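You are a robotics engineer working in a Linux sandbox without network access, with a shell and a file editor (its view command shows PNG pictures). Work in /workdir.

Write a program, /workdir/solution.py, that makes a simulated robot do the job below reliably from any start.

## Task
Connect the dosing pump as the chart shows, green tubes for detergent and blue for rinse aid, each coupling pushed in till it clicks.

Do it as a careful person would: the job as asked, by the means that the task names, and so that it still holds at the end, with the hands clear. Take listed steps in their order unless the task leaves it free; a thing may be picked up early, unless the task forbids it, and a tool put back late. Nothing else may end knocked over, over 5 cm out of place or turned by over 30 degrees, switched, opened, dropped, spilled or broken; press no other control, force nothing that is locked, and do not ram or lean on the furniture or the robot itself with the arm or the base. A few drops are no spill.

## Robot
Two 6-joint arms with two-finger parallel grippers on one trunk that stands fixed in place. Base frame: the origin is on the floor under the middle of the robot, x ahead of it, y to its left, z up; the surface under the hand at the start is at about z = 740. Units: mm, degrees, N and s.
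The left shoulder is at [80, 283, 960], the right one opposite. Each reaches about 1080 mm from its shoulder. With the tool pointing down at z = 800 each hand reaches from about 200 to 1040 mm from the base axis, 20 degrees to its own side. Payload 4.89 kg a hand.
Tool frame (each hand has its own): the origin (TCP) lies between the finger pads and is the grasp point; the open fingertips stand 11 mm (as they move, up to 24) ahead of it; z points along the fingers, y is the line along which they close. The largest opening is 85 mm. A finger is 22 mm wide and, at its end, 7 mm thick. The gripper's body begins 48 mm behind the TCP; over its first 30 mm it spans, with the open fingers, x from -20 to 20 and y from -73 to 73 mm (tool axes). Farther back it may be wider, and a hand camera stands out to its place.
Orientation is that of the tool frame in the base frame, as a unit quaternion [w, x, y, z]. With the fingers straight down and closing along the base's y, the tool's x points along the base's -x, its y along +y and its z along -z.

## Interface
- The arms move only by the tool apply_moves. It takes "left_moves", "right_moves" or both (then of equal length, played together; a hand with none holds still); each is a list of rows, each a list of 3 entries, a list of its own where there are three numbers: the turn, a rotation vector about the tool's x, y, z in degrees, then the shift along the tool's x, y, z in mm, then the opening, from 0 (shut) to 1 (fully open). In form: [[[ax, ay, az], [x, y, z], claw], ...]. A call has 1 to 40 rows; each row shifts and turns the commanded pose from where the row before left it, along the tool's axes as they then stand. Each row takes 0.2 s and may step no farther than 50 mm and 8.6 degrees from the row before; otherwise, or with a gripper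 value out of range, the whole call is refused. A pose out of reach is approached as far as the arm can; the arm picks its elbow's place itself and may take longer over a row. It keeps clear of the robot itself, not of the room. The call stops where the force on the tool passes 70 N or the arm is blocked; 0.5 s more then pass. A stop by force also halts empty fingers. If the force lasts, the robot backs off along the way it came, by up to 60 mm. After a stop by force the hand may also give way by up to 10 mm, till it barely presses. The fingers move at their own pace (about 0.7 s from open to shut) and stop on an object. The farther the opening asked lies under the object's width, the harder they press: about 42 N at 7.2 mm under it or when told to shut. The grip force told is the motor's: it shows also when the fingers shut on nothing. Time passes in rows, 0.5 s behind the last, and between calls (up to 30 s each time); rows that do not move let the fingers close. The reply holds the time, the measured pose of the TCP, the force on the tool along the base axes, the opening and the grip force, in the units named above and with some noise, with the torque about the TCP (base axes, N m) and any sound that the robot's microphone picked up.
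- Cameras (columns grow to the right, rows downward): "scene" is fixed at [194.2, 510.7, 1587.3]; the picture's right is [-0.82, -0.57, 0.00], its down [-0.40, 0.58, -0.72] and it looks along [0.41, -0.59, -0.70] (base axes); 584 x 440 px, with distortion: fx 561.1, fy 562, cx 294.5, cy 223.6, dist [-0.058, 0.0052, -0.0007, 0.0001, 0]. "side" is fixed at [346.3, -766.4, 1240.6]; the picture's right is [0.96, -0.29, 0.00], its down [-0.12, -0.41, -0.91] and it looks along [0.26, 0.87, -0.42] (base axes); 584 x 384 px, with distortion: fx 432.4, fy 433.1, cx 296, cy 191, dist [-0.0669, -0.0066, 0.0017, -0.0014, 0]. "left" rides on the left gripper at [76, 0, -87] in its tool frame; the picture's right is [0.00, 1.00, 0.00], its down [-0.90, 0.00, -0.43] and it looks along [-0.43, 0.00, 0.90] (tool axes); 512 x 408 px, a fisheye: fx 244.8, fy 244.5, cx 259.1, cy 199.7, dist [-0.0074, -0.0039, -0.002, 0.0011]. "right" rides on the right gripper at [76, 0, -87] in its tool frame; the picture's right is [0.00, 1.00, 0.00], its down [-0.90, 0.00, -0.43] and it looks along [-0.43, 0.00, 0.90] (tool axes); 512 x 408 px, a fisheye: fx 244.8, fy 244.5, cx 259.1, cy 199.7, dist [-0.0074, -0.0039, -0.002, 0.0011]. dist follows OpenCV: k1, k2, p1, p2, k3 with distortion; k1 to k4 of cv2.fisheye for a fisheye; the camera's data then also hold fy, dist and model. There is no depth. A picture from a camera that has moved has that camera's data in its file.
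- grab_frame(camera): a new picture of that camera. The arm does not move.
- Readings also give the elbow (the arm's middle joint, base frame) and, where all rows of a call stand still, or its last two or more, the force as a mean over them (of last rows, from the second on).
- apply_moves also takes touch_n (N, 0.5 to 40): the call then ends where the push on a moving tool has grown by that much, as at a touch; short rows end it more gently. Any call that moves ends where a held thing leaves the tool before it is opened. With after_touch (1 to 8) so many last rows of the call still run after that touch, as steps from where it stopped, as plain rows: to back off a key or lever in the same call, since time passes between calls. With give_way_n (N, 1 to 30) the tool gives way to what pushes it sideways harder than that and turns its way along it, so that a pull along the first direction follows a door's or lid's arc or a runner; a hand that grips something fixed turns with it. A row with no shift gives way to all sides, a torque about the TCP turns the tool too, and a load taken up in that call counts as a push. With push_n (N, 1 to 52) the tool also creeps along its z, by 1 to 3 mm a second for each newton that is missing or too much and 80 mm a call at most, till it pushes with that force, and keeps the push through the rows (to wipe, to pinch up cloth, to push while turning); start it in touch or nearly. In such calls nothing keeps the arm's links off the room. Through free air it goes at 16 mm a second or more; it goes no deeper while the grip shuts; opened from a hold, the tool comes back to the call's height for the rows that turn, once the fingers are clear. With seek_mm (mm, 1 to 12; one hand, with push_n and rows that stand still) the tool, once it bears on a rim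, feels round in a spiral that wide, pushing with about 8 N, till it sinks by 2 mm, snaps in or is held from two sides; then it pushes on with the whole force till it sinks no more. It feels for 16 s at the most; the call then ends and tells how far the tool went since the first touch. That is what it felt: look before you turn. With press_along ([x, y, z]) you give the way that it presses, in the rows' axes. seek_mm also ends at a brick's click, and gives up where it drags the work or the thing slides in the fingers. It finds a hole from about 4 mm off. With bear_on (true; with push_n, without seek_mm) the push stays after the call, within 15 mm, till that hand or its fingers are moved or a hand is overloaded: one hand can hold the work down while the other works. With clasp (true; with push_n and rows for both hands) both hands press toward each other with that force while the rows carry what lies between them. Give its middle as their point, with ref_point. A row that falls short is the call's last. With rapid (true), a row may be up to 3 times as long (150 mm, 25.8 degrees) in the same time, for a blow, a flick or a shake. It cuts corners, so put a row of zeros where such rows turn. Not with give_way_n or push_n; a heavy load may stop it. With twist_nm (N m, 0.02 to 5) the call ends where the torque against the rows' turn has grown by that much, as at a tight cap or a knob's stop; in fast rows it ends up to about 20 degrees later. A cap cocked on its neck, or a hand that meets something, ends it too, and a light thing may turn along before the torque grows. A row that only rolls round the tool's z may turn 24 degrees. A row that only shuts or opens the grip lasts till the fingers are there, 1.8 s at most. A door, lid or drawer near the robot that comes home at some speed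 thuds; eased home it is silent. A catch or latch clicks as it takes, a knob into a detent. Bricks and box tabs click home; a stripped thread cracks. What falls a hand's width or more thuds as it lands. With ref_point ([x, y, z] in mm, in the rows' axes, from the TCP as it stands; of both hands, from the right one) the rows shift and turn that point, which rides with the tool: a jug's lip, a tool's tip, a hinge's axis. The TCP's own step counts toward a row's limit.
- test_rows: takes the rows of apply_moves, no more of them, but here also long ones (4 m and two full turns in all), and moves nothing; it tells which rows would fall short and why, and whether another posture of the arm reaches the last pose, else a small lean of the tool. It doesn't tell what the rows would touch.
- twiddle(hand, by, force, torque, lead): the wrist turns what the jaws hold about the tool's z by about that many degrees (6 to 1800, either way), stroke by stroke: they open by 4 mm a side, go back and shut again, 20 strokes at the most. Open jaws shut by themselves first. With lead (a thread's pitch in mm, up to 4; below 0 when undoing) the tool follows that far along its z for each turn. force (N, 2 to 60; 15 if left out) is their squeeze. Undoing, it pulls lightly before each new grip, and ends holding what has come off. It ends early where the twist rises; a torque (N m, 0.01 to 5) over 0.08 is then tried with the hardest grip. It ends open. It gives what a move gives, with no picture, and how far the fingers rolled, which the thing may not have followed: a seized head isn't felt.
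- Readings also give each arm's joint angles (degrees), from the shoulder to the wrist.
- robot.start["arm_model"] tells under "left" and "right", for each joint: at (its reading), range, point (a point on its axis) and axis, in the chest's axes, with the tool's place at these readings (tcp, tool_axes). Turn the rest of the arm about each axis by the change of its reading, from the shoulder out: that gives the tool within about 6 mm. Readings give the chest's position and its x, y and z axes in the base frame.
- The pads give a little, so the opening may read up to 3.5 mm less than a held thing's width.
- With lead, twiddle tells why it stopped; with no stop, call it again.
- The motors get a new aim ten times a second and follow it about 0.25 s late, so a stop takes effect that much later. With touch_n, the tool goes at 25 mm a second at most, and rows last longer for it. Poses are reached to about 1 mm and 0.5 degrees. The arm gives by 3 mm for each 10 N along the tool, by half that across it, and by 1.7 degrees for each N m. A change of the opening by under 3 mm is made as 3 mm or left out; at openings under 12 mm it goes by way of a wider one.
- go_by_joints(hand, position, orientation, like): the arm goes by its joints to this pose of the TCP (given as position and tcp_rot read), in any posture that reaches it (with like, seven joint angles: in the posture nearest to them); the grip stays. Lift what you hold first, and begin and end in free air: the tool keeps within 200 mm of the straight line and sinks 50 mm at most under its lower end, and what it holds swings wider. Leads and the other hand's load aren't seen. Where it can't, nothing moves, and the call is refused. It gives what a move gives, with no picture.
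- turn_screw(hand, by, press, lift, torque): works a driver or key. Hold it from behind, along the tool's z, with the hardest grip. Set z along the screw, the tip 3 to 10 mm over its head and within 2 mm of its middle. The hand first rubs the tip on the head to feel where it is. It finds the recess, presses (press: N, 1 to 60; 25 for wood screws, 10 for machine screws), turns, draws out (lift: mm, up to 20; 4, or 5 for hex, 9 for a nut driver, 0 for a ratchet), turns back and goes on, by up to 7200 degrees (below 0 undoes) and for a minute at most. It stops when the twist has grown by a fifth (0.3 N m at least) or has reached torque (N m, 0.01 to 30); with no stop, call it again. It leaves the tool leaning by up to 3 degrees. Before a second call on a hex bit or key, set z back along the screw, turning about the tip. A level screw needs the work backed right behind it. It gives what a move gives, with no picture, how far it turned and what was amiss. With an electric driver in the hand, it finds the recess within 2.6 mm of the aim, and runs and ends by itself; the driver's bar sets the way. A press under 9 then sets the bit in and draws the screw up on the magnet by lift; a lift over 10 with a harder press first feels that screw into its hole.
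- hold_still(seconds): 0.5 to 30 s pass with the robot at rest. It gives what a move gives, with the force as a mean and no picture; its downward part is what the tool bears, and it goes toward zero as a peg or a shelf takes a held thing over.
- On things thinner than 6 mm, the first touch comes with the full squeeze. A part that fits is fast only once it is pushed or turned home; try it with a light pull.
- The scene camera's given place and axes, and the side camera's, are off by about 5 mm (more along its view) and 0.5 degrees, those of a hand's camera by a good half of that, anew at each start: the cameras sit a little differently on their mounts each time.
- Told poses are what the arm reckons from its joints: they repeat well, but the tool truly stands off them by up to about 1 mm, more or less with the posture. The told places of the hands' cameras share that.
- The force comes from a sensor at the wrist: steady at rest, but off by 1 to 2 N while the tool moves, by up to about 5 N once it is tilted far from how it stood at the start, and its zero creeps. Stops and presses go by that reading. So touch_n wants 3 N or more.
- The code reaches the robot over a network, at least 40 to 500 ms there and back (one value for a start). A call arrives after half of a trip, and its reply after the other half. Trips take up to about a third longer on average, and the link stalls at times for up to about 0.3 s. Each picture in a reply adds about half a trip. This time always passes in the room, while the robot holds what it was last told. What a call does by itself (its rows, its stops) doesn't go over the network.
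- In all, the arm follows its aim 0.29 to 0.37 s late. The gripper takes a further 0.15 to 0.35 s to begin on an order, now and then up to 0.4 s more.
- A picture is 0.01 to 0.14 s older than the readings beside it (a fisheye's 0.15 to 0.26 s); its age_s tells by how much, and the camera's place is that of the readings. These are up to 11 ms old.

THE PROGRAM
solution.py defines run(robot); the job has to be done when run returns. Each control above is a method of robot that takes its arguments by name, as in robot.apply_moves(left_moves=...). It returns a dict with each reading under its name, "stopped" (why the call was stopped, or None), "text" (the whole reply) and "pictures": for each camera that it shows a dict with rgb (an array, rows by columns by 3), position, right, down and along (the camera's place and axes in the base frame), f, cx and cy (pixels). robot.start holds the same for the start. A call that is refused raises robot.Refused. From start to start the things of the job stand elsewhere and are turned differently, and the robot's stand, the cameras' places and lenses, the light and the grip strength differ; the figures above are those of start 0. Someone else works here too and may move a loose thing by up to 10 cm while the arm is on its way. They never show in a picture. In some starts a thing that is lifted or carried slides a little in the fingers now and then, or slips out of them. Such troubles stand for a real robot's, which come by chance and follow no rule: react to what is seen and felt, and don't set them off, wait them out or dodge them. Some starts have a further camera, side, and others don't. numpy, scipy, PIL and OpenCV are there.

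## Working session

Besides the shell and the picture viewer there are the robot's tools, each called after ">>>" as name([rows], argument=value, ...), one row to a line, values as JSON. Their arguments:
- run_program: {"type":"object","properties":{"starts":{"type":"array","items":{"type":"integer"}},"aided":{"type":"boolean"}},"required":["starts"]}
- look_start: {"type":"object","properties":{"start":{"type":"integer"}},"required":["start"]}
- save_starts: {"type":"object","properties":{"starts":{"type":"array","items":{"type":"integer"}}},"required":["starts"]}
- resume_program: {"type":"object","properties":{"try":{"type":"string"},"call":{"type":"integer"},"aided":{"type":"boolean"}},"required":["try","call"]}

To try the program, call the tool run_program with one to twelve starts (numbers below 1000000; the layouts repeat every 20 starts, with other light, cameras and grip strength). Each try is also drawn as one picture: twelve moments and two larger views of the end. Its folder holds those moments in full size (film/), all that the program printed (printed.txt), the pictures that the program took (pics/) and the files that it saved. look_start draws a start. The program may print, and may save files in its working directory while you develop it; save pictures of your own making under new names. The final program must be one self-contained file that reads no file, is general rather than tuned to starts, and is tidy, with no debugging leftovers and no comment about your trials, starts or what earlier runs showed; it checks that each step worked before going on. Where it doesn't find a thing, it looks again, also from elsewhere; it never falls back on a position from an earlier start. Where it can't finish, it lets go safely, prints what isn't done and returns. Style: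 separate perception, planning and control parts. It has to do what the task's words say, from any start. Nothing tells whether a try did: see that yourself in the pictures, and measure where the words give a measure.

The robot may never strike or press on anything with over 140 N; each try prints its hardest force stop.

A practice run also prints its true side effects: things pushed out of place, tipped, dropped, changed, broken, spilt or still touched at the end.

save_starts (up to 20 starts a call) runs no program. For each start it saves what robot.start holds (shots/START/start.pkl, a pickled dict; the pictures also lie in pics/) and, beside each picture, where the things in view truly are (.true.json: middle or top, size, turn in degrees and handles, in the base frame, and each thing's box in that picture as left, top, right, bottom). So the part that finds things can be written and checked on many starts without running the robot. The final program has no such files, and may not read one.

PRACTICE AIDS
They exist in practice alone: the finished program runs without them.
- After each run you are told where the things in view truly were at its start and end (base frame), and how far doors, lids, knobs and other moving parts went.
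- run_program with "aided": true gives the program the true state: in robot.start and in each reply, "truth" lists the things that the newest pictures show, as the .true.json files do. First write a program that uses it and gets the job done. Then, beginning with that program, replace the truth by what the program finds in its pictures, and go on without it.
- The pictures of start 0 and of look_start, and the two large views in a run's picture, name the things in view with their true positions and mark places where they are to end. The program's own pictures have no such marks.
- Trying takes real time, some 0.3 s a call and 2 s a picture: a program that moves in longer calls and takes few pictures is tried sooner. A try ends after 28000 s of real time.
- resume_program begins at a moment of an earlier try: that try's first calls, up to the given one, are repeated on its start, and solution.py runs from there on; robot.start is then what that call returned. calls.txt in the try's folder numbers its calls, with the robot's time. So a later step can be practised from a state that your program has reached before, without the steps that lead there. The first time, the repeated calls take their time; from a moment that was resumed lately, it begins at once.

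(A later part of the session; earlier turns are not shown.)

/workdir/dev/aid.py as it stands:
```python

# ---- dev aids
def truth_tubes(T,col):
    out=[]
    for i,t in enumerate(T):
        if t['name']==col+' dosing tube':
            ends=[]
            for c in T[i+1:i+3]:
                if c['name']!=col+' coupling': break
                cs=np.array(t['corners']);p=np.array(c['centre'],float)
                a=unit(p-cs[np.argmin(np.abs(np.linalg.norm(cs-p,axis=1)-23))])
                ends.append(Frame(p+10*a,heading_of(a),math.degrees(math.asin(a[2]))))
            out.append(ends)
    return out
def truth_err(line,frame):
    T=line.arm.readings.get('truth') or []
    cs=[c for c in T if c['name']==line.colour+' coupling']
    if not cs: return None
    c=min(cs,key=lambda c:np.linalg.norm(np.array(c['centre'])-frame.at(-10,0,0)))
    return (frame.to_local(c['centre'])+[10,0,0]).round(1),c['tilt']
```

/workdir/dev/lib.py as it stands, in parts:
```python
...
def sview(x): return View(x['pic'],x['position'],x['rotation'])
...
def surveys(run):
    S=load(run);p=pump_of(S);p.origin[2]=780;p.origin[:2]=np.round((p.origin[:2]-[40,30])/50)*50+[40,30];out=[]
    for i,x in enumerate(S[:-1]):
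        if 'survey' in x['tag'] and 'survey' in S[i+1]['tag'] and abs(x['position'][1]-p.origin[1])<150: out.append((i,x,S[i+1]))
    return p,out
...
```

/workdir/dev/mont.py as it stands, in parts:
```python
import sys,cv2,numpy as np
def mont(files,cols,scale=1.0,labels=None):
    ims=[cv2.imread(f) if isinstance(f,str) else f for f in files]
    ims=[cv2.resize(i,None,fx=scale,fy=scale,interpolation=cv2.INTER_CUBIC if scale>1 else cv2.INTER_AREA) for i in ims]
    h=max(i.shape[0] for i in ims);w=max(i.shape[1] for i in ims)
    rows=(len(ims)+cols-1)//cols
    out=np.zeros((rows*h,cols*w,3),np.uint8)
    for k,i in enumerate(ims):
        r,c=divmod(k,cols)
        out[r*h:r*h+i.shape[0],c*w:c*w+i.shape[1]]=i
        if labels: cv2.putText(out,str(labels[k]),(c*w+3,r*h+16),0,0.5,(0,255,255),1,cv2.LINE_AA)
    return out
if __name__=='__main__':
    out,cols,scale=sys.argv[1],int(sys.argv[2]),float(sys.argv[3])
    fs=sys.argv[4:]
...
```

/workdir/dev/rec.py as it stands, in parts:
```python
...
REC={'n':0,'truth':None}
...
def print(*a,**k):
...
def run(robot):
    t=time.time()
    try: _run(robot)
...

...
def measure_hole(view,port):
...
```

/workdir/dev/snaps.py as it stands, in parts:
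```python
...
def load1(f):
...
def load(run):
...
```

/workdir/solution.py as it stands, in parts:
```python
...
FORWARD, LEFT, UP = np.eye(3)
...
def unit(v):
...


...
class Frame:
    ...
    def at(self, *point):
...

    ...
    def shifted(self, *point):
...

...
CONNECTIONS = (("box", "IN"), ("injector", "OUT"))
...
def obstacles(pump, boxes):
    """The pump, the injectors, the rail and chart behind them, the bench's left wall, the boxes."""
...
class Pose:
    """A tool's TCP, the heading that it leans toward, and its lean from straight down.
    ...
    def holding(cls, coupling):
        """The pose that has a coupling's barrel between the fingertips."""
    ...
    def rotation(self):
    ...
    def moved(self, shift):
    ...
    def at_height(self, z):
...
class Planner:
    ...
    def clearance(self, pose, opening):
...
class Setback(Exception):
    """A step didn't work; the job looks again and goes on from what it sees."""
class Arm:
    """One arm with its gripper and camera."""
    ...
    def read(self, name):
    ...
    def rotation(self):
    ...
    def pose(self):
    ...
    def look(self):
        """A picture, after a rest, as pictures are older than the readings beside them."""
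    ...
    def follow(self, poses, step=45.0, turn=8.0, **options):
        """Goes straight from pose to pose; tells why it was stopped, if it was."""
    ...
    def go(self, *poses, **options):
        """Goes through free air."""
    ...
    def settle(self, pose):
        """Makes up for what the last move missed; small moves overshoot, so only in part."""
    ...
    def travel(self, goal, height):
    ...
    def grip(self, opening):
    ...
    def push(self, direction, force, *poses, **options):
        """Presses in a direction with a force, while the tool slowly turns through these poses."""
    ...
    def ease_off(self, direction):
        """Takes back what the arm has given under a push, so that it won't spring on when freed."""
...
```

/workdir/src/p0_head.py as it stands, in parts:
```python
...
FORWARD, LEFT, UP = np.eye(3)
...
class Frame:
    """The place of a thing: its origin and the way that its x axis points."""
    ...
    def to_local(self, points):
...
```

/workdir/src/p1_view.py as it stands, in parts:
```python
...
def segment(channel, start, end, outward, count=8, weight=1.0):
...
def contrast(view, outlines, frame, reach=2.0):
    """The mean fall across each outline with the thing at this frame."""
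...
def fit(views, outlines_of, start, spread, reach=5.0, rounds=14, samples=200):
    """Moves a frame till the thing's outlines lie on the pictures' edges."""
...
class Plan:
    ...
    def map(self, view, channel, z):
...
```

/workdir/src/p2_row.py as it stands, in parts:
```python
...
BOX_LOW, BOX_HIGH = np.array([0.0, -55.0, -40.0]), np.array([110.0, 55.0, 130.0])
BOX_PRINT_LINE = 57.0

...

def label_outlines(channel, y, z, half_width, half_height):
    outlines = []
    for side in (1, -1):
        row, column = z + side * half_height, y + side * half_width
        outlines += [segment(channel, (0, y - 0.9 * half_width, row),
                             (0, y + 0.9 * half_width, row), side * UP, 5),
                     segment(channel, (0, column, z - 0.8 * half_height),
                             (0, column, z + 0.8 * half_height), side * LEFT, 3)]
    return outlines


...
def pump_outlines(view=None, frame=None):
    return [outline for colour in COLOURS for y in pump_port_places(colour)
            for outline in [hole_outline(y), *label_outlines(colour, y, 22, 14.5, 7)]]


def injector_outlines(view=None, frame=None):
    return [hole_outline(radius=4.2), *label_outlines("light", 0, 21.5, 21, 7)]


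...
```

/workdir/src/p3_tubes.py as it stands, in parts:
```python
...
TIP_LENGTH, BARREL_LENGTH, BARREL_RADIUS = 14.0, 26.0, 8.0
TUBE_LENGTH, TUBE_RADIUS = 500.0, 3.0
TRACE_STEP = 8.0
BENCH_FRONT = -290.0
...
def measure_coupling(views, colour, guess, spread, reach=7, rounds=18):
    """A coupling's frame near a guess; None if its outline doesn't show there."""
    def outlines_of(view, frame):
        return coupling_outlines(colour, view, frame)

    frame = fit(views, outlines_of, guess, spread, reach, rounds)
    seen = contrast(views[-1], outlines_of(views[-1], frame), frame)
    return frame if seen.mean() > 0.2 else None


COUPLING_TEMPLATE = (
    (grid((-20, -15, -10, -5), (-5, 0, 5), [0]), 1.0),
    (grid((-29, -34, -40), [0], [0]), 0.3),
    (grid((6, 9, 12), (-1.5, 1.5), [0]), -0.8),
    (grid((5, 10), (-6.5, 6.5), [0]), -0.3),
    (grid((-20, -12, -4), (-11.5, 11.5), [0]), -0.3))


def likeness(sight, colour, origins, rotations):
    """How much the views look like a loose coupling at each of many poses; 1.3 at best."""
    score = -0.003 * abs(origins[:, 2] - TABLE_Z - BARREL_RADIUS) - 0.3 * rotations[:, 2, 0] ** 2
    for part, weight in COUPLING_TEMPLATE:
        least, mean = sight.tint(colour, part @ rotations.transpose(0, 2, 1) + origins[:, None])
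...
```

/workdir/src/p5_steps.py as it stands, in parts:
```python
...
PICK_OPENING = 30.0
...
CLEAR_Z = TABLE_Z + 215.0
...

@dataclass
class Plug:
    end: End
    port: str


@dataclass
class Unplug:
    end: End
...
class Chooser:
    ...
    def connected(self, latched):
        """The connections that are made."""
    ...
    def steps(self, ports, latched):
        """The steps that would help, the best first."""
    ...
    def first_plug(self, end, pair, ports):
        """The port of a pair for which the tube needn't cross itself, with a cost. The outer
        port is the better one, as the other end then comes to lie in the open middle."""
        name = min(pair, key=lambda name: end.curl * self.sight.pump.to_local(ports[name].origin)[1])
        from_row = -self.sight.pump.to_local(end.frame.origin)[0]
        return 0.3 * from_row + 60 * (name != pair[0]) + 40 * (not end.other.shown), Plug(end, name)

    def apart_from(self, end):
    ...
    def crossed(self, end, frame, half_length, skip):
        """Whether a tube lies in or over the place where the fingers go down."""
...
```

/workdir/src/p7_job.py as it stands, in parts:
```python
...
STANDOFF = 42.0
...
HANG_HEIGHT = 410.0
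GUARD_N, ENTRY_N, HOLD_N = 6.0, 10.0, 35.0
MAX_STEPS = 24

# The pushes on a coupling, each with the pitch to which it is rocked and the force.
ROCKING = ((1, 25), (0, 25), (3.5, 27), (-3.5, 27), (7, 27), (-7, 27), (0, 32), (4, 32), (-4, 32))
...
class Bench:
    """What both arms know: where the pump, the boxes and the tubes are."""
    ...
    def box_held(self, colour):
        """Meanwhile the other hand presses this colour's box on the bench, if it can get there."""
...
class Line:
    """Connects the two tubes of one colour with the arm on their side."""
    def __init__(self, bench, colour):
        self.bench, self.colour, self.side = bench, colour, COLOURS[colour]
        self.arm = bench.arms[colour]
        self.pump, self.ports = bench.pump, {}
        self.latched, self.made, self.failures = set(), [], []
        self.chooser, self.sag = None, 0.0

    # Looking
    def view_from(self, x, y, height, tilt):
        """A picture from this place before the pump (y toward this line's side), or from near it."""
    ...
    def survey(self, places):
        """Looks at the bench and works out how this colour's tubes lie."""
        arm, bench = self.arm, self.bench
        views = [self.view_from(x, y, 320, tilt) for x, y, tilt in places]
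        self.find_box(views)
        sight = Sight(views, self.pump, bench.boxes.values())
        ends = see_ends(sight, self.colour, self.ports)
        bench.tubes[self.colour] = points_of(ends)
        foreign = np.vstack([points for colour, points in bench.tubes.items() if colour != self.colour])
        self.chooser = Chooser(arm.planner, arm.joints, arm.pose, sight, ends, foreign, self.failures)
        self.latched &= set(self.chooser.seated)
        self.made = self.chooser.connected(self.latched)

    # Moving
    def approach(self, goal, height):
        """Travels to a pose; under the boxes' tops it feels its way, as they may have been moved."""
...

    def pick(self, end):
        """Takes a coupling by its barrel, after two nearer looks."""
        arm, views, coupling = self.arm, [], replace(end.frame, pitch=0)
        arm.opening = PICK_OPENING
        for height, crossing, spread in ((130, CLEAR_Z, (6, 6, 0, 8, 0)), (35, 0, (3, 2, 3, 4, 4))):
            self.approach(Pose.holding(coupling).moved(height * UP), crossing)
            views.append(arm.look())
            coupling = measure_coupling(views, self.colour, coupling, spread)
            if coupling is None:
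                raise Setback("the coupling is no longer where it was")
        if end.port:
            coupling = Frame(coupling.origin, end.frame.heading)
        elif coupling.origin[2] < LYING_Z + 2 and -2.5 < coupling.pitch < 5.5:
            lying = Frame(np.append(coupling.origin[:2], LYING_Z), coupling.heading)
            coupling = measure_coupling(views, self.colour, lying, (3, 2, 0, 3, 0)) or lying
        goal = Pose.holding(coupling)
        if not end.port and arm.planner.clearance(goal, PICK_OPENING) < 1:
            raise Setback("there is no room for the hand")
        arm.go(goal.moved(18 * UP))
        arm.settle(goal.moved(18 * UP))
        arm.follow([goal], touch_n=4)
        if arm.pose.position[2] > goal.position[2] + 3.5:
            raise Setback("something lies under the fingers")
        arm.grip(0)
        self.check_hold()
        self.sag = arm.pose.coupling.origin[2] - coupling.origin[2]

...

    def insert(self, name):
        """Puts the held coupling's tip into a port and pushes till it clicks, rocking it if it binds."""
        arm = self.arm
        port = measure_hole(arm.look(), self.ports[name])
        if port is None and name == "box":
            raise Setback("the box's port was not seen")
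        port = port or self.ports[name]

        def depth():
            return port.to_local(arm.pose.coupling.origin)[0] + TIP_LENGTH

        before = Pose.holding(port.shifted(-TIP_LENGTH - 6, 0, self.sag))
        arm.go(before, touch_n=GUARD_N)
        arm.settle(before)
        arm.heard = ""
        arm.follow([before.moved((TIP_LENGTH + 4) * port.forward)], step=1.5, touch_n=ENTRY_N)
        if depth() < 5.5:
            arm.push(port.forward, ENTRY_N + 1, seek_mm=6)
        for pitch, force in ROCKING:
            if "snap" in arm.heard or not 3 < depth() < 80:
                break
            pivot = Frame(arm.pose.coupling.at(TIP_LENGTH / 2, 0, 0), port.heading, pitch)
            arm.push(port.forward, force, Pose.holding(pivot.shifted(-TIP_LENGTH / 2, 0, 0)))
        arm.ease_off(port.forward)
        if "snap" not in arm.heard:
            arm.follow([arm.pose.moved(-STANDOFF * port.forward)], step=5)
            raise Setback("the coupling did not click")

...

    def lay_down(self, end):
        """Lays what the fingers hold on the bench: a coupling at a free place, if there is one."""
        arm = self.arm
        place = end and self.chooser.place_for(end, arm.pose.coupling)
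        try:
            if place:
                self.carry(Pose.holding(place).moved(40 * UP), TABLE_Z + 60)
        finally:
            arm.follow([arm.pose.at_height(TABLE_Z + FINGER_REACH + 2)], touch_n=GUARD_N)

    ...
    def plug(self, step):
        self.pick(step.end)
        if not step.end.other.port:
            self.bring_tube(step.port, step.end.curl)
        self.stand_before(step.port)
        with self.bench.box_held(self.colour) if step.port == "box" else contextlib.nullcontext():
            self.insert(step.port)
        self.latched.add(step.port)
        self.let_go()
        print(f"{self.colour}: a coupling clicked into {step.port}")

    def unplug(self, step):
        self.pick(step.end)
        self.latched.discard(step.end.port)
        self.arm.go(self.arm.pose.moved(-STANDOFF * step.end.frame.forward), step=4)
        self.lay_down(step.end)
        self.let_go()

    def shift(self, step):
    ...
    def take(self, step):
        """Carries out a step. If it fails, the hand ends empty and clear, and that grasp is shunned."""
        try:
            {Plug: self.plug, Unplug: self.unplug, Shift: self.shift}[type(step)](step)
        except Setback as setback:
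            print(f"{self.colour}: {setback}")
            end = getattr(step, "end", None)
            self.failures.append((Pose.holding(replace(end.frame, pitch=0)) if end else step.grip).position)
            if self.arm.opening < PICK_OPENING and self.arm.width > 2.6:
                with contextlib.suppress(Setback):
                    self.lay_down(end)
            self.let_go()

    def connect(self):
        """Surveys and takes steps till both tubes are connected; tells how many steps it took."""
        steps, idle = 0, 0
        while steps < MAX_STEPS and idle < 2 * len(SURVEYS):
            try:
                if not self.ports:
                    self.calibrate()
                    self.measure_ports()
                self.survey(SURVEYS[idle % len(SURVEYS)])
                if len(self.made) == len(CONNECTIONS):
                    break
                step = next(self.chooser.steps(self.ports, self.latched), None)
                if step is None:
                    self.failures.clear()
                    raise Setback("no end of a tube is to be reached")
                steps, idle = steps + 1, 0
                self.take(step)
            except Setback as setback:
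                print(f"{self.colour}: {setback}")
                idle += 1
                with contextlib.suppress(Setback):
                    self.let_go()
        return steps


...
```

>>> resume_program(try="015_start108", call=456)

```text
start 108: the program ran to its end; ended at 1087 s after 24 calls; force stops 0; side effects: green tube is still touched; picture: runs/017_start108/film.png
truly, at the start (base frame, mm): green dosing tube middle [340.0, 406.0, 744.0]; green coupling middle [351.0, 276.0, 748.0], turned -150.0 degrees; green coupling middle [401.0, 291.0, 748.0], turned 6.0 degrees; green dosing tube middle [434.0, 249.0, 744.0]; green coupling middle [441.0, 116.0, 748.0], turned -129.0 degrees; green coupling middle [486.0, 142.0, 748.0], turned -32.0 degrees; blue dosing tube middle [416.0, -106.0, 744.0]; blue coupling middle [404.0, 23.0, 748.0], turned -167.0 degrees; blue coupling middle [456.0, 17.0, 748.0], turned -153.0 degrees; blue dosing tube middle [518.0, -178.0, 744.0]; blue coupling middle [501.0, -50.0, 748.0], turned -164.0 degrees; blue coupling middle [553.0, -53.0, 748.0], turned -150.0 degrees; rinse aid box middle [607.0, -254.0, 825.0], turned -104.0 degrees; detergent box middle [624.0, 410.0, 825.0], turned -90.0 degrees; tube chart middle [846.0, 32.0, 873.0], turned -96.0 degrees
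truly, at the end (base frame, mm): green dosing tube middle [437.0, 244.0, 844.0]; green coupling middle [490.0, 247.0, 788.0], turned -44.0 degrees; green coupling middle [579.0, 279.0, 781.0], turned -129.0 degrees; green dosing tube middle [441.0, 311.0, 767.0]; green coupling middle [578.0, 165.0, 780.0], turned 81.0 degrees; green coupling middle [499.0, 437.0, 780.0], turned 81.0 degrees; blue dosing tube middle [461.0, -84.0, 761.0]; blue coupling middle [580.0, 48.0, 780.0], turned 139.0 degrees; blue coupling middle [545.0, -240.0, 780.0], turned -170.0 degrees; blue dosing tube middle [456.0, -61.0, 761.0]; blue coupling middle [580.0, -4.0, 780.0], turned -175.0 degrees; blue coupling middle [580.0, -120.0, 780.0], turned -149.0 degrees; detergent box middle [565.0, 428.0, 825.0], turned -98.0 degrees; rinse aid box middle [608.0, -255.0, 825.0], turned -103.0 degrees; steel baffle middle [565.0, -484.0, 749.0], turned -90.0 degrees
```

```bash
cd /workdir; cut -c1-150 runs/017_start108/log.txt; ls runs/017_start108/pics | grep png | tr '\n' ' '; python3 - <<'E'
import cv2,glob,sys
sys.path.insert(0,'dev')
from mont import mont
F=sorted(glob.glob('runs/017_start108/pics/*left.png'))
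ims=[cv2.resize(cv2.imread(f)[40:330,110:410][::-1,::-1],None,fx=1.5,fy=1.5,interpolation=cv2.INTER_CUBIC) for f in F]
cv2.imwrite('view/a.png',mont(ims,3,1,[f[-12:] for f in F]))
E
```

```text
[1] open [345. 255. 766.] [-0.3 -0.1  1.4] 30.0
[2] None [344. 255. 805.] [-0.2  0.   0.3] 30.0
[3] None [345. 255. 846.] [ 0.5 -0.3 -0.6] 30.0
[4] stopped in row 1 (left hand): the force on the tool changed by as much as was asked; the commanded pose now lies on the row's line, as far along a
[5] wide [346. 255. 875.] [ 1.2 -0.1 -0.4] 85.1
[5] real 68 cpu 2
511_left.png 512_scene.png 513_side.png 516_left.png 517_scene.png 518_side.png 521_left.png 522_scene.png 523_side.png 526_left.png 527_scene.png 528_side.png 531_left.png 532_scene.png 533_side.png 
```

View /workdir/view/a.png

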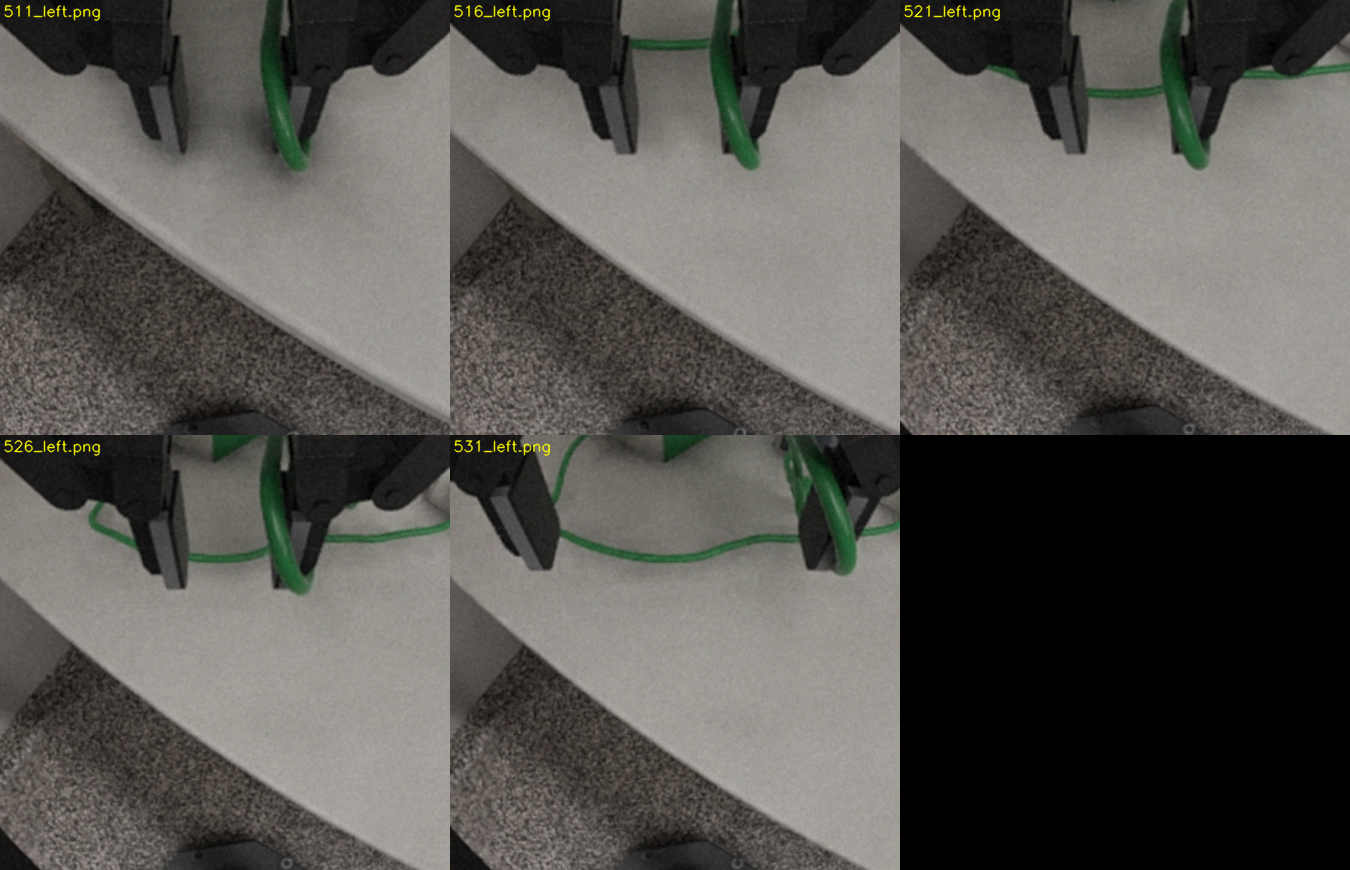

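```bash
cd /workdir; awk '$2>845 && $2<870' runs/015_start108/calls.txt; cat > dev/pv.py <<'E'
# python3 dev/pv.py run cam cols : the hand camera's pictures of a run, cropped to the fingers
import cv2,glob,sys
sys.path.insert(0,'dev')
from mont import mont
F=sorted(glob.glob(f'runs/{sys.argv[1]}/pics/*{sys.argv[2]}.png'));n=int(sys.argv[3]);k=1350/n/340
ims=[cv2.resize(cv2.imread(f)[0:330,90:430][::-1,::-1],None,fx=k,fy=k,interpolation=cv2.INTER_AREA) for f in F]
cv2.imwrite('view/a.png',mont(ims,n,1,[f[-13:-4] for f in F]))
E
cat > dev/exp_hook.py <<'E'


def _run(robot):
    arm=Arm(robot,'left',dict(robot.start));arm.opening=30
    def shot(k):
        arm.look()
        print(str(k)[:18],arm.pose.position.round(),arm.read('ft_force'),arm.width,arm.heard);arm.heard=''
    shot('open')
    for k in range(4):
        st=arm.follow([arm.pose.moved(40*UP)],touch_n=4);shot(st)
        if st: break
    arm.grip(85);shot('wide')
    for t in (0,-25):
        st=arm.follow([replace(arm.pose,tilt=t)],touch_n=4);shot(st)
E
cat src/p*.py dev/rec.py dev/exp_hook.py > solution.py; python3 -m py_compile solution.py
```

```text
366 846.0 s apply_moves
367 853.5 s apply_moves
368 856.0 s apply_moves
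369 857.9 s apply_moves
370 861.0 s apply_moves
371 862.0 s apply_moves
372 864.4 s apply_moves
373 867.6 s apply_moves
374 868.7 s apply_moves
375 869.9 s hold_still
```

>>> resume_program(try="015_start108", call=369)

```text
start 108: the program ran to its end; ended at 885 s after 23 calls; force stops 0; side effects: none; picture: runs/018_start108/film.png
truly, at the start (base frame, mm): green dosing tube middle [340.0, 406.0, 744.0]; green coupling middle [351.0, 276.0, 748.0], turned -150.0 degrees; green coupling middle [401.0, 291.0, 748.0], turned 6.0 degrees; green dosing tube middle [434.0, 249.0, 744.0]; green coupling middle [441.0, 116.0, 748.0], turned -129.0 degrees; green coupling middle [486.0, 142.0, 748.0], turned -32.0 degrees; blue dosing tube middle [416.0, -106.0, 744.0]; blue coupling middle [404.0, 23.0, 748.0], turned -167.0 degrees; blue coupling middle [456.0, 17.0, 748.0], turned -153.0 degrees; blue dosing tube middle [518.0, -178.0, 744.0]; blue coupling middle [501.0, -50.0, 748.0], turned -164.0 degrees; blue coupling middle [553.0, -53.0, 748.0], turned -150.0 degrees; rinse aid box middle [607.0, -254.0, 825.0], turned -104.0 degrees; detergent box middle [624.0, 410.0, 825.0], turned -90.0 degrees; tube chart middle [846.0, 32.0, 873.0], turned -96.0 degrees
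truly, at the end (base frame, mm): green dosing tube middle [334.0, 446.0, 744.0]; green coupling middle [364.0, 314.0, 748.0], turned -116.0 degrees; green coupling middle [436.0, 361.0, 748.0], turned 18.0 degrees; green dosing tube middle [465.0, 309.0, 773.0]; green coupling middle [579.0, 165.0, 780.0], turned 82.0 degrees; green coupling middle [561.0, 411.0, 780.0], turned 83.0 degrees; blue dosing tube middle [461.0, -84.0, 761.0]; blue coupling middle [580.0, 48.0, 780.0], turned 139.0 degrees; blue coupling middle [545.0, -240.0, 780.0], turned -170.0 degrees; blue dosing tube middle [456.0, -61.0, 761.0]; blue coupling middle [580.0, -4.0, 780.0], turned -175.0 degrees; blue coupling middle [580.0, -120.0, 780.0], turned -149.0 degrees; detergent box middle [627.0, 410.0, 825.0], turned -91.0 degrees; rinse aid box middle [608.0, -255.0, 825.0], turned -103.0 degrees; steel baffle middle [565.0, -484.0, 749.0], turned -90.0 degrees
```

```bash
cd /workdir; cut -c1-150 runs/018_start108/log.txt; python3 dev/pv.py 018_start108 left 4
```

```text
[1] open [467. 452. 777.] [-0.1 -1.7 -1.5] 30.7 
[2] None [466. 453. 817.] [ 0.  -1.3 -1.9] 30.4 
[3] None [466. 454. 857.] [ 0.3 -1.  -1.5] 30.4 
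[4] None [466. 454. 897.] [ 0.8 -0.8 -1.2] 30.4 
[5] None [466. 453. 937.] [-0.1 -1.1 -1.1] 30.4 
[6] wide [466. 454. 937.] [-0.1 -1.1 -1.6] 85.1 
[7] None [467. 454. 937.] [-0.4 -0.6  1.2] 85.1 
[8] None [466. 454. 936.] [ 0.4 -0.5  0.9] 85.1 
[8] real 30 cpu 1
```

View /workdir/view/a.png

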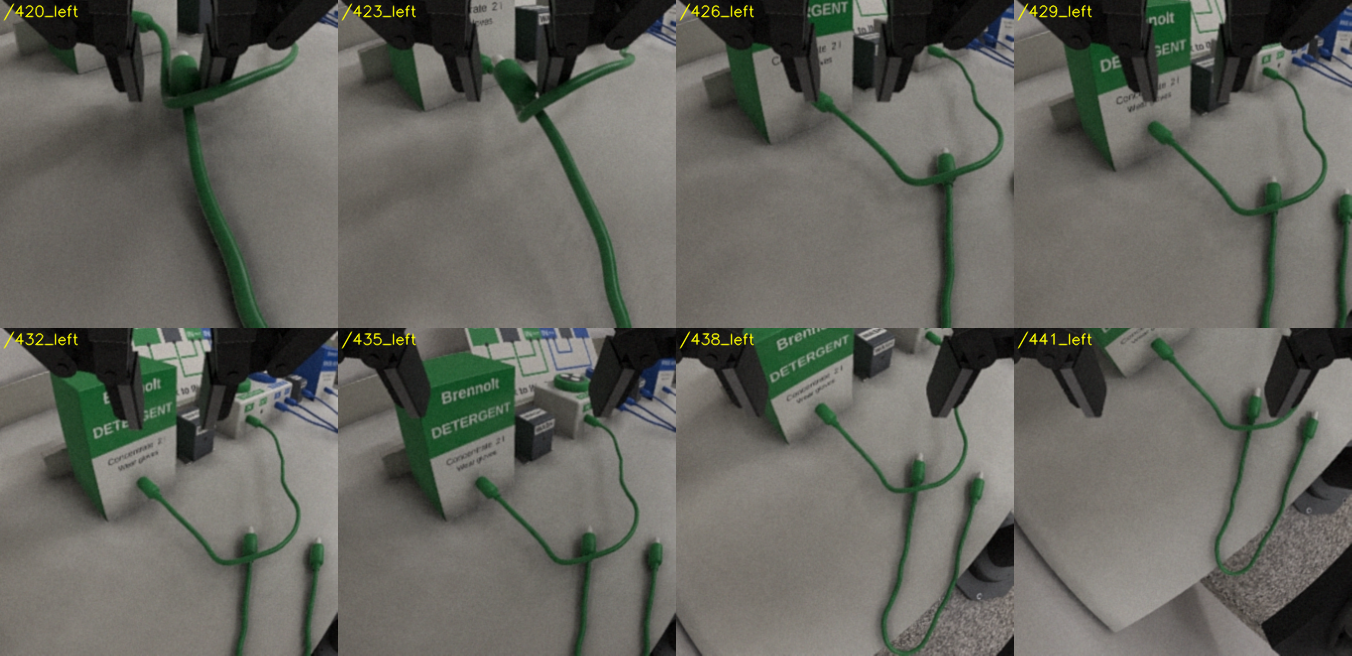

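```bash
cd /workdir; cp -r src dev/src_015; python3 - <<'E'
import re
def sub(f,a,b):
    s=open(f).read();assert s.count(a)==1,(f,a,s.count(a));open(f,'w').write(s.replace(a,b))
sub('src/p2_row.py','BOX_PRINT_LINE = 57.0','BOX_PRINT_LINE = 58.5')
sub('src/p2_row.py','''def label_outlines(channel, y, z, half_width, half_height):
    outlines = []
    for side in (1, -1):
        row, column = z + side * half_height, y + side * half_width
        outlines += [segment(channel, (0, y - 0.9 * half_width, row),
                             (0, y + 0.9 * half_width, row), side * UP, 5),
                     segment(channel, (0, column, z - 0.8 * half_height),
                             (0, column, z + 0.8 * half_height), side * LEFT, 3)]
    return outlines
''','''def label_outlines(channel, middle, half_width, half_height):
    outlines = []
    for side in (1, -1):
        row, column = middle + side * half_height * UP, middle + side * half_width * LEFT
        outlines += [segment(channel, row - 0.9 * half_width * LEFT, row + 0.9 * half_width * LEFT,
                             side * UP, 5),
                     segment(channel, column - 0.8 * half_height * UP, column + 0.8 * half_height * UP,
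                             side * LEFT, 3)]
    return outlines


def print_outlines(name, colour=None, y=0.0):
    """The edges of the print over a port."""
    if name == "box":
        return [segment(colour, (0, -45, BOX_PRINT_LINE), (0, 45, BOX_PRINT_LINE), -UP, 30)]
    if name == "injector":
        return label_outlines("light", np.array([-1.3, y, 21.8]), 21, 7)
    return label_outlines(colour, np.array([0, y, 22]), 14.5, 7)
''')
sub('src/p2_row.py','*label_outlines(colour, y, 22, 14.5, 7)]','*print_outlines("pump", colour, y)]')
sub('src/p2_row.py','*label_outlines("light", 0, 21.5, 21, 7)]','*print_outlines("injector")]')
E
cat > dev/seat.py <<'E'
from lib import *
from multiprocessing import Pool
def one(run):
    out=[]
    for k,d in enumerate(pickle.load(open(run+'/surveys.pkl','rb'))):
        if sum(bool(e['port']) for e in d['ends'])<3 or len(d['snaps'])!=3: continue
        col=d['col'];V=[sview(load1(f'{run}/snap{n:03d}.pkl')) for n in d['snaps']]
        for e in d['ends']:
            name=e['port']
            if not name: continue
            port=Frame(*d['ports'][name]);row=[];aux=[]
            for v in V:
                O=print_outlines(name,col)
                f=fit([v],lambda *_:O,port,(2.5,0,0,3,0) if name=='box' else (2.5,1.5,0,0,0))
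                c=measure_coupling([v],col,port,(2.5,2,0,3,0),5,14)
                row+=[f.to_local(c.origin)[0] if c else np.nan];aux+=[port.to_local(v.position)[0],contrast(v,O,f).mean()]
            out.append((run[5:],k,col,name,np.array(row),np.array(aux)))
    return out
if __name__=='__main__':
    with Pool(2) as p: R=sum(p.map(one,sorted(glob.glob('runs/01[245]_*'))),[])
    pickle.dump(R,open('dev/seat.pkl','wb'))
E
OMP_NUM_THREADS=1 OPENBLAS_NUM_THREADS=1 timeout 550 python3 dev/seat.py; cat > dev/seat2.py <<'E'
import pickle,numpy as np
R=pickle.load(open('dev/seat.pkl','rb'));np.set_printoptions(precision=2,suppress=True,linewidth=200)
def comb(r):
    ok=(r[5][0::2]<-50)&np.isfinite(r[4]);return np.median(r[4][ok]),np.mean(r[4][ok])
for name in ('IN','OUT','injector','box'):
  for col in ('green','blue'):
    Q=[r for r in R if r[3]==name and r[2]==col]
    A=np.array([[*r[4],*comb(r)] for r in Q]);m=np.nanmedian(A,0)
    print(name,col,len(A),'median',m,'mad',1.48*np.nanmedian(abs(A-m),0),'p3',np.nanpercentile(A,3,axis=0))
for r in R:
    if comb(r)[1]<-0.2: print(r[0],r[1],r[2],r[3],r[4],r[5])
E
python3 dev/seat2.py
```

```text
IN green 127 median [0.53 0.87 0.51 0.64 0.67] mad [0.27 0.36 0.48 0.3  0.25] p3 [-0.29 -0.16 -0.5  -0.44 -0.37]
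IN blue 139 median [0.35 0.61 0.18 0.42 0.41] mad [0.22 0.29 0.43 0.22 0.25] p3 [-0.04 -0.05 -0.49 -0.05 -0.13]
OUT green 103 median [0.47 0.82 0.57 0.58 0.6 ] mad [0.26 0.38 0.38 0.34 0.31] p3 [ 0.09  0.15 -0.43  0.17  0.13]
OUT blue 117 median [0.53 0.83 0.4  0.56 0.57] mad [0.18 0.3  0.36 0.2  0.18] p3 [ 0.1   0.21 -0.24  0.16  0.21]
injector green 61 median [0.65 0.93 1.15 0.86 0.83] mad [0.4  0.36 0.55 0.29 0.34] p3 [-0.46  0.02 -0.03 -0.03 -0.04]
injector blue 94 median [0.59 1.26 1.   1.   0.93] mad [0.29 0.29 0.53 0.33 0.28] p3 [0.1  0.54 0.06 0.33 0.43]
box green 127 median [0.58 0.31 0.28 0.41 0.36] mad [0.32 0.54 0.73 0.49 0.48] p3 [-7.4  -1.29 -1.48 -1.14 -1.15]
box blue 136 median [0.41 0.15 0.22 0.25 0.23] mad [0.47 0.51 0.64 0.49 0.52] p3 [-3.99 -3.07 -2.51 -2.78 -2.78]
012_start24 10 green box [ 0.37 -0.01 -1.15] [ -90.14    0.49 -214.3     0.56 -271.05    0.53]
012_start24 11 green box [ 0.42 -0.84 -0.38] [ -91.77    0.49 -217.42    0.54 -273.02    0.52]
012_start27 3 blue box [ 0.28 -0.41 -0.33] [ -42.74    0.39 -153.28    0.58 -235.24    0.53]
012_start28 34 green box [-0.72 -1.16 -1.44] [ -76.13    0.44 -196.67    0.52 -260.89    0.54]
012_start28 35 green box [-0.6  -1.12 -1.02] [ -76.15    0.45 -196.89    0.53 -262.59    0.54]
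012_start28 36 green box [-0.62 -1.06 -1.65] [ -74.26    0.45 -196.23    0.54 -261.19    0.51]
012_start28 37 green box [-0.77 -1.13 -2.09] [ -72.99    0.44 -192.55    0.52 -259.9     0.51]
012_start28 38 green box [-0.31 -1.4  -0.68] [ -73.66    0.44 -194.13    0.51 -260.23    0.51]
012_start28 39 green box [-0.54 -1.29 -1.42] [ -73.47    0.45 -195.78    0.52 -261.55    0.5 ]
012_start28 40 green box [-0.71 -1.08 -1.05] [ -74.97    0.45 -196.27    0.52 -262.51    0.53]
012_start28 41 green box [-0.76 -1.11 -1.58] [ -73.65    0.44 -193.79    0.54 -261.26    0.51]
012_start28 42 green box [-0.67 -1.07 -1.37] [ -73.31    0.44 -195.71    0.51 -261.81    0.53]
012_start28 43 green box [-0.43 -1.07 -2.  ] [ -74.93    0.46 -196.96    0.52 -261.24    0.54]
012_start28 44 green box [-0.57 -0.9  -1.41] [ -75.33    0.46 -195.3     0.53 -261.34    0.52]
012_start28 45 green box [-0.39 -1.31 -0.9 ] [ -75.03    0.44 -194.78    0.53 -260.67    0.53]
012_start28 70 green box [-0.55 -1.05 -1.45] [ -75.08    0.44 -195.59    0.51 -261.74    0.51]
012_start29 11 blue box [ 0.05 -0.21 -0.62] [ -89.71    0.46 -222.01    0.65 -264.57    0.56]
012_start29 17 blue box [-0.5  -1.12 -0.74] [ -47.07    0.33 -201.68    0.6  -184.63    0.42]
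012_start29 18 blue box [-0.67 -0.78 -0.64] [ -49.03    0.33 -205.3     0.61 -183.98    0.43]
012_start29 19 blue box [-0.81 -1.   -1.07] [ -51.49    0.34 -205.86    0.6  -186.71    0.42]
012_start29 20 blue box [-0.9  -1.09 -1.03] [ -52.74    0.35 -209.38    0.61 -186.4     0.42]
012_start29 21 blue box [-1.37 -1.34 -1.41] [ -47.01    0.33 -198.34    0.61 -188.73    0.43]
012_start29 22 blue box [-1.32 -1.75 -1.62] [ -46.24    0.34 -198.9     0.61 -189.84    0.43]
012_start29 23 blue box [-1.24 -1.37 -1.48] [ -48.42    0.34 -200.46    0.61 -188.33    0.44]
012_start29 46 blue box [-1.56 -2.11 -1.75] [ -43.      0.34 -192.93    0.63 -189.11    0.46]
012_start29 47 blue box [-1.76 -2.13 -1.84] [ -41.49    0.34 -190.78    0.62 -189.38    0.45]
012_start29 48 blue box [-2.12 -3.06 -2.51] [ -26.22    0.27 -164.21    0.58 -193.93    0.45]
012_start29 49 blue box [-2.14 -3.1  -2.39] [ -33.53    0.31 -175.09    0.6  -194.73    0.45]
012_start29 50 blue box [-2.41 -3.07 -2.63] [ -38.08    0.32 -180.33    0.6  -198.42    0.46]
012_start29 51 blue box [-7.57 -8.69 -8.76] [ -28.92    0.27 -168.3     0.6  -197.53    0.47]
012_start29 52 blue box [-7.73 -8.96 -8.79] [ -29.07    0.27 -166.49    0.6  -197.59    0.46]
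012_start29 53 blue box [-7.41 -8.76 -8.45] [ -28.43    0.27 -166.57    0.59 -197.68    0.47]
012_start31 16 green box [ 0.17 -0.1  -1.03] [ -68.28    0.39 -172.79    0.44 -261.69    0.49]
012_start31 17 green box [ 0.3  -0.61 -0.49] [ -66.8     0.38 -175.      0.44 -262.71    0.49]
012_start31 18 green OUT [ 0.08 -0.14 -0.64] [ -82.11    0.19 -202.06    0.32 -267.9     0.3 ]
012_start31 19 blue IN [-0.02 -0.1  -0.65] [ -82.5     0.31 -199.85    0.52 -267.02    0.5 ]
014_start34 5 blue box [ 0.19 -0.23 -0.55] [ -27.25    0.36 -111.34    0.58 -230.83    0.67]
014_start34 6 blue box [ 0.1  -0.   -0.68] [ -28.8     0.37 -113.24    0.59 -231.24    0.68]
014_start34 19 blue box [ 0.1  -0.28 -0.22] [ -27.12    0.37 -115.35    0.6  -232.3     0.68]
014_start35 10 green box [ 0.17 -0.61 -0.03] [ -46.55    0.48 -173.41    0.59 -221.24    0.54]
014_start39 5 blue box [ 0.12 -0.75 -0.19] [ -60.91    0.42 -200.36    0.57 -219.94    0.45]
014_start39 6 blue box [ 0.01 -0.77 -0.36] [ -61.05    0.42 -200.95    0.56 -219.8     0.46]
014_start39 7 blue box [ 0.13 -0.97 -0.02] [ -61.93    0.42 -199.86    0.57 -220.93    0.46]
014_start39 14 blue box [-0.16 -0.59 -0.23] [ -60.79    0.42 -201.59    0.57 -218.91    0.46]
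014_start43 3 blue box [-0.06 -0.46 -0.22] [ -85.98    0.48 -213.99    0.58 -259.58    0.54]
014_start43 4 blue box [-0.01 -0.57 -0.08] [ -84.24    0.48 -213.1     0.58 -259.81    0.54]
014_start43 11 blue box [-0.28 -0.52 -0.61] [ -84.14    0.49 -212.      0.58 -258.98    0.53]
015_start108 14 green IN [-0.54  0.57 -1.05] [ -81.94    0.29 -201.99    0.42 -267.15    0.46]
015_start108 14 green box [-7.11 -1.36 -0.57] [  19.74    0.02  -80.75    0.41 -177.57    0.5 ]
015_start108 15 green IN [-0.82 -0.77 -1.17] [ -82.21    0.36 -201.34    0.45 -267.13    0.46]
015_start108 15 green box [-22.24  -1.17  -0.6 ] [  19.94   -0.02  -79.57    0.41 -177.05    0.49]
015_start108 16 green IN [-0.62 -0.38 -0.44] [ -81.64    0.33 -202.59    0.43 -266.18    0.44]
015_start108 16 green box [-23.95  -1.02  -1.42] [  18.98   -0.    -83.29    0.41 -177.2     0.49]
015_start108 17 green IN [-0.14 -0.44 -0.88] [ -83.18    0.34 -201.99    0.43 -266.36    0.44]
015_start108 17 green box [-8.51 -1.3  -1.1 ] [  18.4     0.05  -81.1     0.43 -176.7     0.51]
015_start108 17 green injector [-1.56 -0.5  -1.17] [ -84.3     0.4  -203.1     0.38 -267.48    0.53]
015_start108 18 green IN [-0.78 -0.46 -0.61] [ -82.58    0.31 -201.38    0.45 -266.56    0.43]
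015_start108 18 green box [-8.41 -1.29 -0.89] [  18.63    0.01  -81.12    0.44 -177.38    0.51]
015_start108 18 green injector [-1.61 -1.04 -0.52] [ -83.69    0.41 -202.49    0.46 -267.68    0.49]
015_start110 14 blue box [ 0.51 -0.45 -0.86] [ -57.06    0.42 -173.1     0.55 -237.99    0.46]
015_start114 5 blue box [ 0.55 -0.38 -0.52] [ -34.91    0.36 -123.94    0.54 -234.26    0.57]
015_start114 6 blue box [ 0.26 -0.21 -0.31] [ -34.84    0.36 -125.12    0.54 -235.39    0.56]
015_start114 18 blue box [ 0.29 -0.05 -0.91] [ -35.1     0.37 -122.85    0.54 -234.73    0.57]
```

```bash
cd /workdir; cat > dev/sub.py <<'E'
def sub(f,a,b):
    s=open(f).read();assert s.count(a)==1,(f,a,s.count(a));open(f,'w').write(s.replace(a,b))
E
python3 - <<'E'
import sys;sys.path.insert(0,'dev')
from sub import sub
sub('src/p3_tubes.py','''    return frame if seen.mean() > 0.2 else None

''','''    return frame if seen.mean() > 0.2 else None


def seat_gap(views, colour, name, port):
    """How far a coupling stands out of its port, going by the print over that port."""
    outlines, gaps = print_outlines(name, colour), []
    doubt = (2.5, 0, 0, 3, 0) if name == "box" else (2.5, 1.5, 0, 0, 0)
    for view in views:
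        coupling = measure_coupling([view], colour, port, (2.5, 2, 0, 3, 0), reach=5, rounds=14)
        if coupling and port.to_local(view.position)[0] < -50:
            face = fit([view], lambda *_: outlines, port, doubt)
            gaps.append(SEAT_DEPTH - face.to_local(coupling.origin)[0])
    return np.mean(gaps) if gaps else np.inf

''')
sub('src/p3_tubes.py','TUBE_LENGTH, TUBE_RADIUS = 500.0, 3.0\n','SEAT_DEPTH = 0.5\nTUBE_LENGTH, TUBE_RADIUS = 500.0, 3.0\n')
sub('src/p5_steps.py','''@dataclass
class Shift:''','''@dataclass
class Press:
    """Pushes home a coupling that a tug on its tube has drawn out a little."""
    end: End


@dataclass
class Shift:''')
sub('src/p5_steps.py','''        port is the better one, as the other end then comes to lie in the open middle."""
''','''        port is the better one, as the other end then comes to lie in the open middle.
        A tube that crosses just behind the coupling might be lifted along with it."""
''')
sub('src/p5_steps.py','''        return 0.3 * from_row + 60 * (name != pair[0]) + 40 * (not end.other.shown), Plug(end, name)
''','''        burdened = self.crossed(end, end.frame.shifted(-60, 0, 0), 25, 4)
        cost = 0.3 * from_row + 60 * (name != pair[0]) + 40 * (not end.other.shown) + 120 * burdened
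        return cost, Plug(end, name)
''')
f='src/p7_job.py'
sub(f,'MAX_STEPS = 24\n','MAX_STEPS, MAX_PRESSES = 24, 3\n\n# The gaps that a coupling may show at its port: as it is found, and once it has been pressed again.\nFOUND_GAP, PRESSED_GAP = 0.8, 1.5\n')
sub(f,'''        self.latched, self.made, self.failures = set(), [], []
''','''        self.latched, self.made, self.failures = set(), [], []
        self.proud, self.pressed = [], []
''')
sub(f,'''        self.made = self.chooser.connected(self.latched)
''','''        joined = self.chooser.connected(self.latched)
        self.proud = [name for name in sorted(self.latched) if len(joined) == len(CONNECTIONS)
                      and seat_gap(views, self.colour, name, self.ports[name])
                      > (PRESSED_GAP if name in self.pressed else FOUND_GAP)]
        self.made = [pair for pair in joined if not set(pair) & set(self.proud)]
''')
sub(f,'''        arm, views, coupling = self.arm, [], replace(end.frame, pitch=0)
        arm.opening = PICK_OPENING
        for height, crossing, spread in ((130, CLEAR_Z, (6, 6, 0, 8, 0)), (35, 0, (3, 2, 3, 4, 4))):
            self.approach(Pose.holding(coupling).moved(height * UP), crossing)
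''','''        arm, views, coupling = self.arm, [], replace(end.frame, pitch=0)
        arm.opening = PICK_OPENING
        out = self.way_out(Pose.holding(coupling)) if end.port else UP
        near_doubt = (3, 2, 0, 4, 0) if end.port else (3, 2, 3, 4, 4)
        for distance, crossing, spread in ((130, CLEAR_Z, (6, 6, 0, 8, 0)), (35, 0, near_doubt)):
            self.approach(Pose.holding(coupling).moved(distance * out), crossing)
''')
sub(f,'''        arm.go(goal.moved(18 * UP))
        arm.settle(goal.moved(18 * UP))
''','''        arm.go(goal.moved(18 * out))
        arm.settle(goal.moved(18 * out))
''')
sub(f,'''    def pick(self, end):''','''    def way_out(self, pose):
        """Straight up if there is room, else the freer of that way and back along the fingers."""
        return max((UP, -pose.rotation[:, 2]),
                   key=lambda way: min(15, self.arm.planner.clearance(pose.moved(45 * way), PICK_OPENING)))

    def pick(self, end):''')
s=open(f).read()
a=s.index('    def insert(self, name):');b=s.index('    def lay_down(self, end):')
s=s[:a]+'''    def steadied(self, name):
        return self.bench.box_held(self.colour) if name == "box" else contextlib.nullcontext()

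    def depth_in(self, port):
        return port.to_local(self.arm.pose.coupling.origin)[0] + TIP_LENGTH

    def push_home(self, port, pushes):
        """Pushes the held coupling into a port, rocking it against binding, till it clicks."""
        arm = self.arm
        for pitch, force in pushes:
            if "snap" in arm.heard or not 3 < self.depth_in(port) < 80:
                break
            pivot = Frame(arm.pose.coupling.at(TIP_LENGTH / 2, 0, 0), port.heading, pitch)
            arm.push(port.forward, force, Pose.holding(pivot.shifted(-TIP_LENGTH / 2, 0, 0)))
        arm.ease_off(port.forward)

    def insert(self, name):
        """Puts the held coupling's tip into a port and pushes till it clicks."""
        arm = self.arm
        port = measure_hole(arm.look(), self.ports[name])
        if port is None and name == "box":
            raise Setback("the box's port was not seen")
        port = port or self.ports[name]
        before = Pose.holding(port.shifted(-TIP_LENGTH - 6, 0, self.sag))
        arm.go(before, touch_n=GUARD_N)
        arm.settle(before)
        arm.heard = ""
        arm.follow([before.moved((TIP_LENGTH + 4) * port.forward)], step=1.5, touch_n=ENTRY_N)
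        if self.depth_in(port) < 5.5:
            arm.push(port.forward, ENTRY_N + 1, seek_mm=6)
        self.push_home(port, ROCKING)
        if "snap" not in arm.heard:
            arm.follow([arm.pose.moved(-STANDOFF * port.forward)], step=5)
            raise Setback("the coupling did not click")

    def let_go(self):
        """Opens the fingers and draws them clear. If a loop of tube hangs on them, the hand
        goes toward its pull before it rises on."""
        arm = self.arm
        arm.grip(PICK_OPENING)
        way = [arm.pose.moved(45 * self.way_out(arm.pose))]
        for _ in range(6):
            if arm.pose.position[2] > CLEAR_Z - 5:
                return
            top = way[-1].at_height(max(CLEAR_Z, way[-1].position[2]))
            if arm.follow([*way, top], touch_n=SNAG_N):
                arm.follow([arm.pose.moved(35 * unit(arm.read("ft_force") * [1, 1, 0]))], touch_n=SNAG_N)
            way = [arm.pose]
        arm.travel(arm.pose.at_height(CLEAR_Z), 0)

'''+s[b:]
open(f,'w').write(s)
sub(f,'GUARD_N, ENTRY_N, HOLD_N = 6.0, 10.0, 35.0','SNAG_N, GUARD_N, ENTRY_N, HOLD_N = 4.5, 6.0, 10.0, 35.0')
sub(f,'''        with self.bench.box_held(self.colour) if step.port == "box" else contextlib.nullcontext():
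''','''        with self.steadied(step.port):
''')
sub(f,'''        self.arm.go(self.arm.pose.moved(-STANDOFF * step.end.frame.forward), step=4)
        self.lay_down(step.end)
        self.let_go()
''','''        with self.steadied(step.end.port):
            self.arm.go(self.arm.pose.moved(-STANDOFF * step.end.frame.forward), step=4)
        self.lay_down(step.end)
        self.let_go()

    def press(self, step):
        self.pressed.append(step.end.port)
        self.pick(step.end)
        self.arm.heard = ""
        with self.steadied(step.end.port):
            self.push_home(step.end.frame, ROCKING[1:4])
        self.let_go()
        print(f"{self.colour}: the coupling in {step.end.port} was pressed home again")
''')
sub(f,'''            {Plug: self.plug, Unplug: self.unplug, Shift: self.shift}[type(step)](step)
''','''            {Plug: self.plug, Unplug: self.unplug, Press: self.press, Shift: self.shift}[type(step)](step)
''')
sub(f,'''                step = next(self.chooser.steps(self.ports, self.latched), None)
''','''                step = next(self.steps(), None)
''')
sub(f,'''    def connect(self):''','''    def steps(self):
        """The steps that would help, the best first."""
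        for name in self.proud:
            if self.pressed.count(name) < MAX_PRESSES:
                yield Press(self.chooser.seated[name])
        yield from self.chooser.steps(self.ports, self.latched)

    def connect(self):''')
E
cat >> dev/rec.py <<'E'
_gap=seat_gap
def seat_gap(views,colour,name,port):
    g=_gap(views,colour,name,port);REC.setdefault('gaps',[]).append(f'{name} {g:.1f}');return g
_survey3=Line.survey
def _survey4(self,places):
    REC['gaps']=[];_survey3(self,places)
    if REC['gaps']: print('  gaps',*REC['gaps'])
Line.survey=_survey4
E
cat > dev/exp_hook.py <<'E'


def _run(robot):
    bench=Bench(robot);bench.pump=Frame(np.array([590.,80,780]));bench.boxes={'green':Frame(np.array([510.,436,780]),-8)}
    line=Line(bench,'green');arm=line.arm;arm.opening=30;arm.planner.obstacles=obstacles(bench.pump,bench.boxes.values())
    line.let_go();arm.look()
    line.view_from(-80,200,320,-14)
    line.view_from(-200,90,320,4)
E
cat src/p*.py dev/rec.py dev/exp_hook.py > solution.py; python3 -m py_compile solution.py
```

```text
(no output)
```

>>> resume_program(try="015_start108", call=456)

```text
start 108: the program ran to its end; ended at 1089 s after 12 calls; force stops 0; side effects: none; picture: runs/019_start108/film.png
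truly, at the start (base frame, mm): green dosing tube middle [340.0, 406.0, 744.0]; green coupling middle [351.0, 276.0, 748.0], turned -150.0 degrees; green coupling middle [401.0, 291.0, 748.0], turned 6.0 degrees; green dosing tube middle [434.0, 249.0, 744.0]; green coupling middle [441.0, 116.0, 748.0], turned -129.0 degrees; green coupling middle [486.0, 142.0, 748.0], turned -32.0 degrees; blue dosing tube middle [416.0, -106.0, 744.0]; blue coupling middle [404.0, 23.0, 748.0], turned -167.0 degrees; blue coupling middle [456.0, 17.0, 748.0], turned -153.0 degrees; blue dosing tube middle [518.0, -178.0, 744.0]; blue coupling middle [501.0, -50.0, 748.0], turned -164.0 degrees; blue coupling middle [553.0, -53.0, 748.0], turned -150.0 degrees; rinse aid box middle [607.0, -254.0, 825.0], turned -104.0 degrees; detergent box middle [624.0, 410.0, 825.0], turned -90.0 degrees; tube chart middle [846.0, 32.0, 873.0], turned -96.0 degrees
truly, at the end (base frame, mm): green dosing tube middle [443.0, 277.0, 758.0]; green coupling middle [554.0, 303.0, 749.0], turned -90.0 degrees; green coupling middle [579.0, 280.0, 780.0], turned -103.0 degrees; green dosing tube middle [442.0, 310.0, 760.0]; green coupling middle [578.0, 165.0, 780.0], turned 80.0 degrees; green coupling middle [499.0, 437.0, 780.0], turned 81.0 degrees; blue dosing tube middle [461.0, -84.0, 761.0]; blue coupling middle [580.0, 48.0, 780.0], turned 139.0 degrees; blue coupling middle [545.0, -240.0, 780.0], turned -170.0 degrees; blue dosing tube middle [456.0, -61.0, 761.0]; blue coupling middle [580.0, -4.0, 780.0], turned -175.0 degrees; blue coupling middle [580.0, -120.0, 780.0], turned -149.0 degrees; detergent box middle [565.0, 428.0, 825.0], turned -98.0 degrees; rinse aid box middle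 [608.0, -255.0, 825.0], turned -103.0 degrees; tube chart middle [846.0, 32.0, 873.0], turned -96.0 degrees; steel baffle middle [565.0, -484.0, 749.0], turned -90.0 degrees
```

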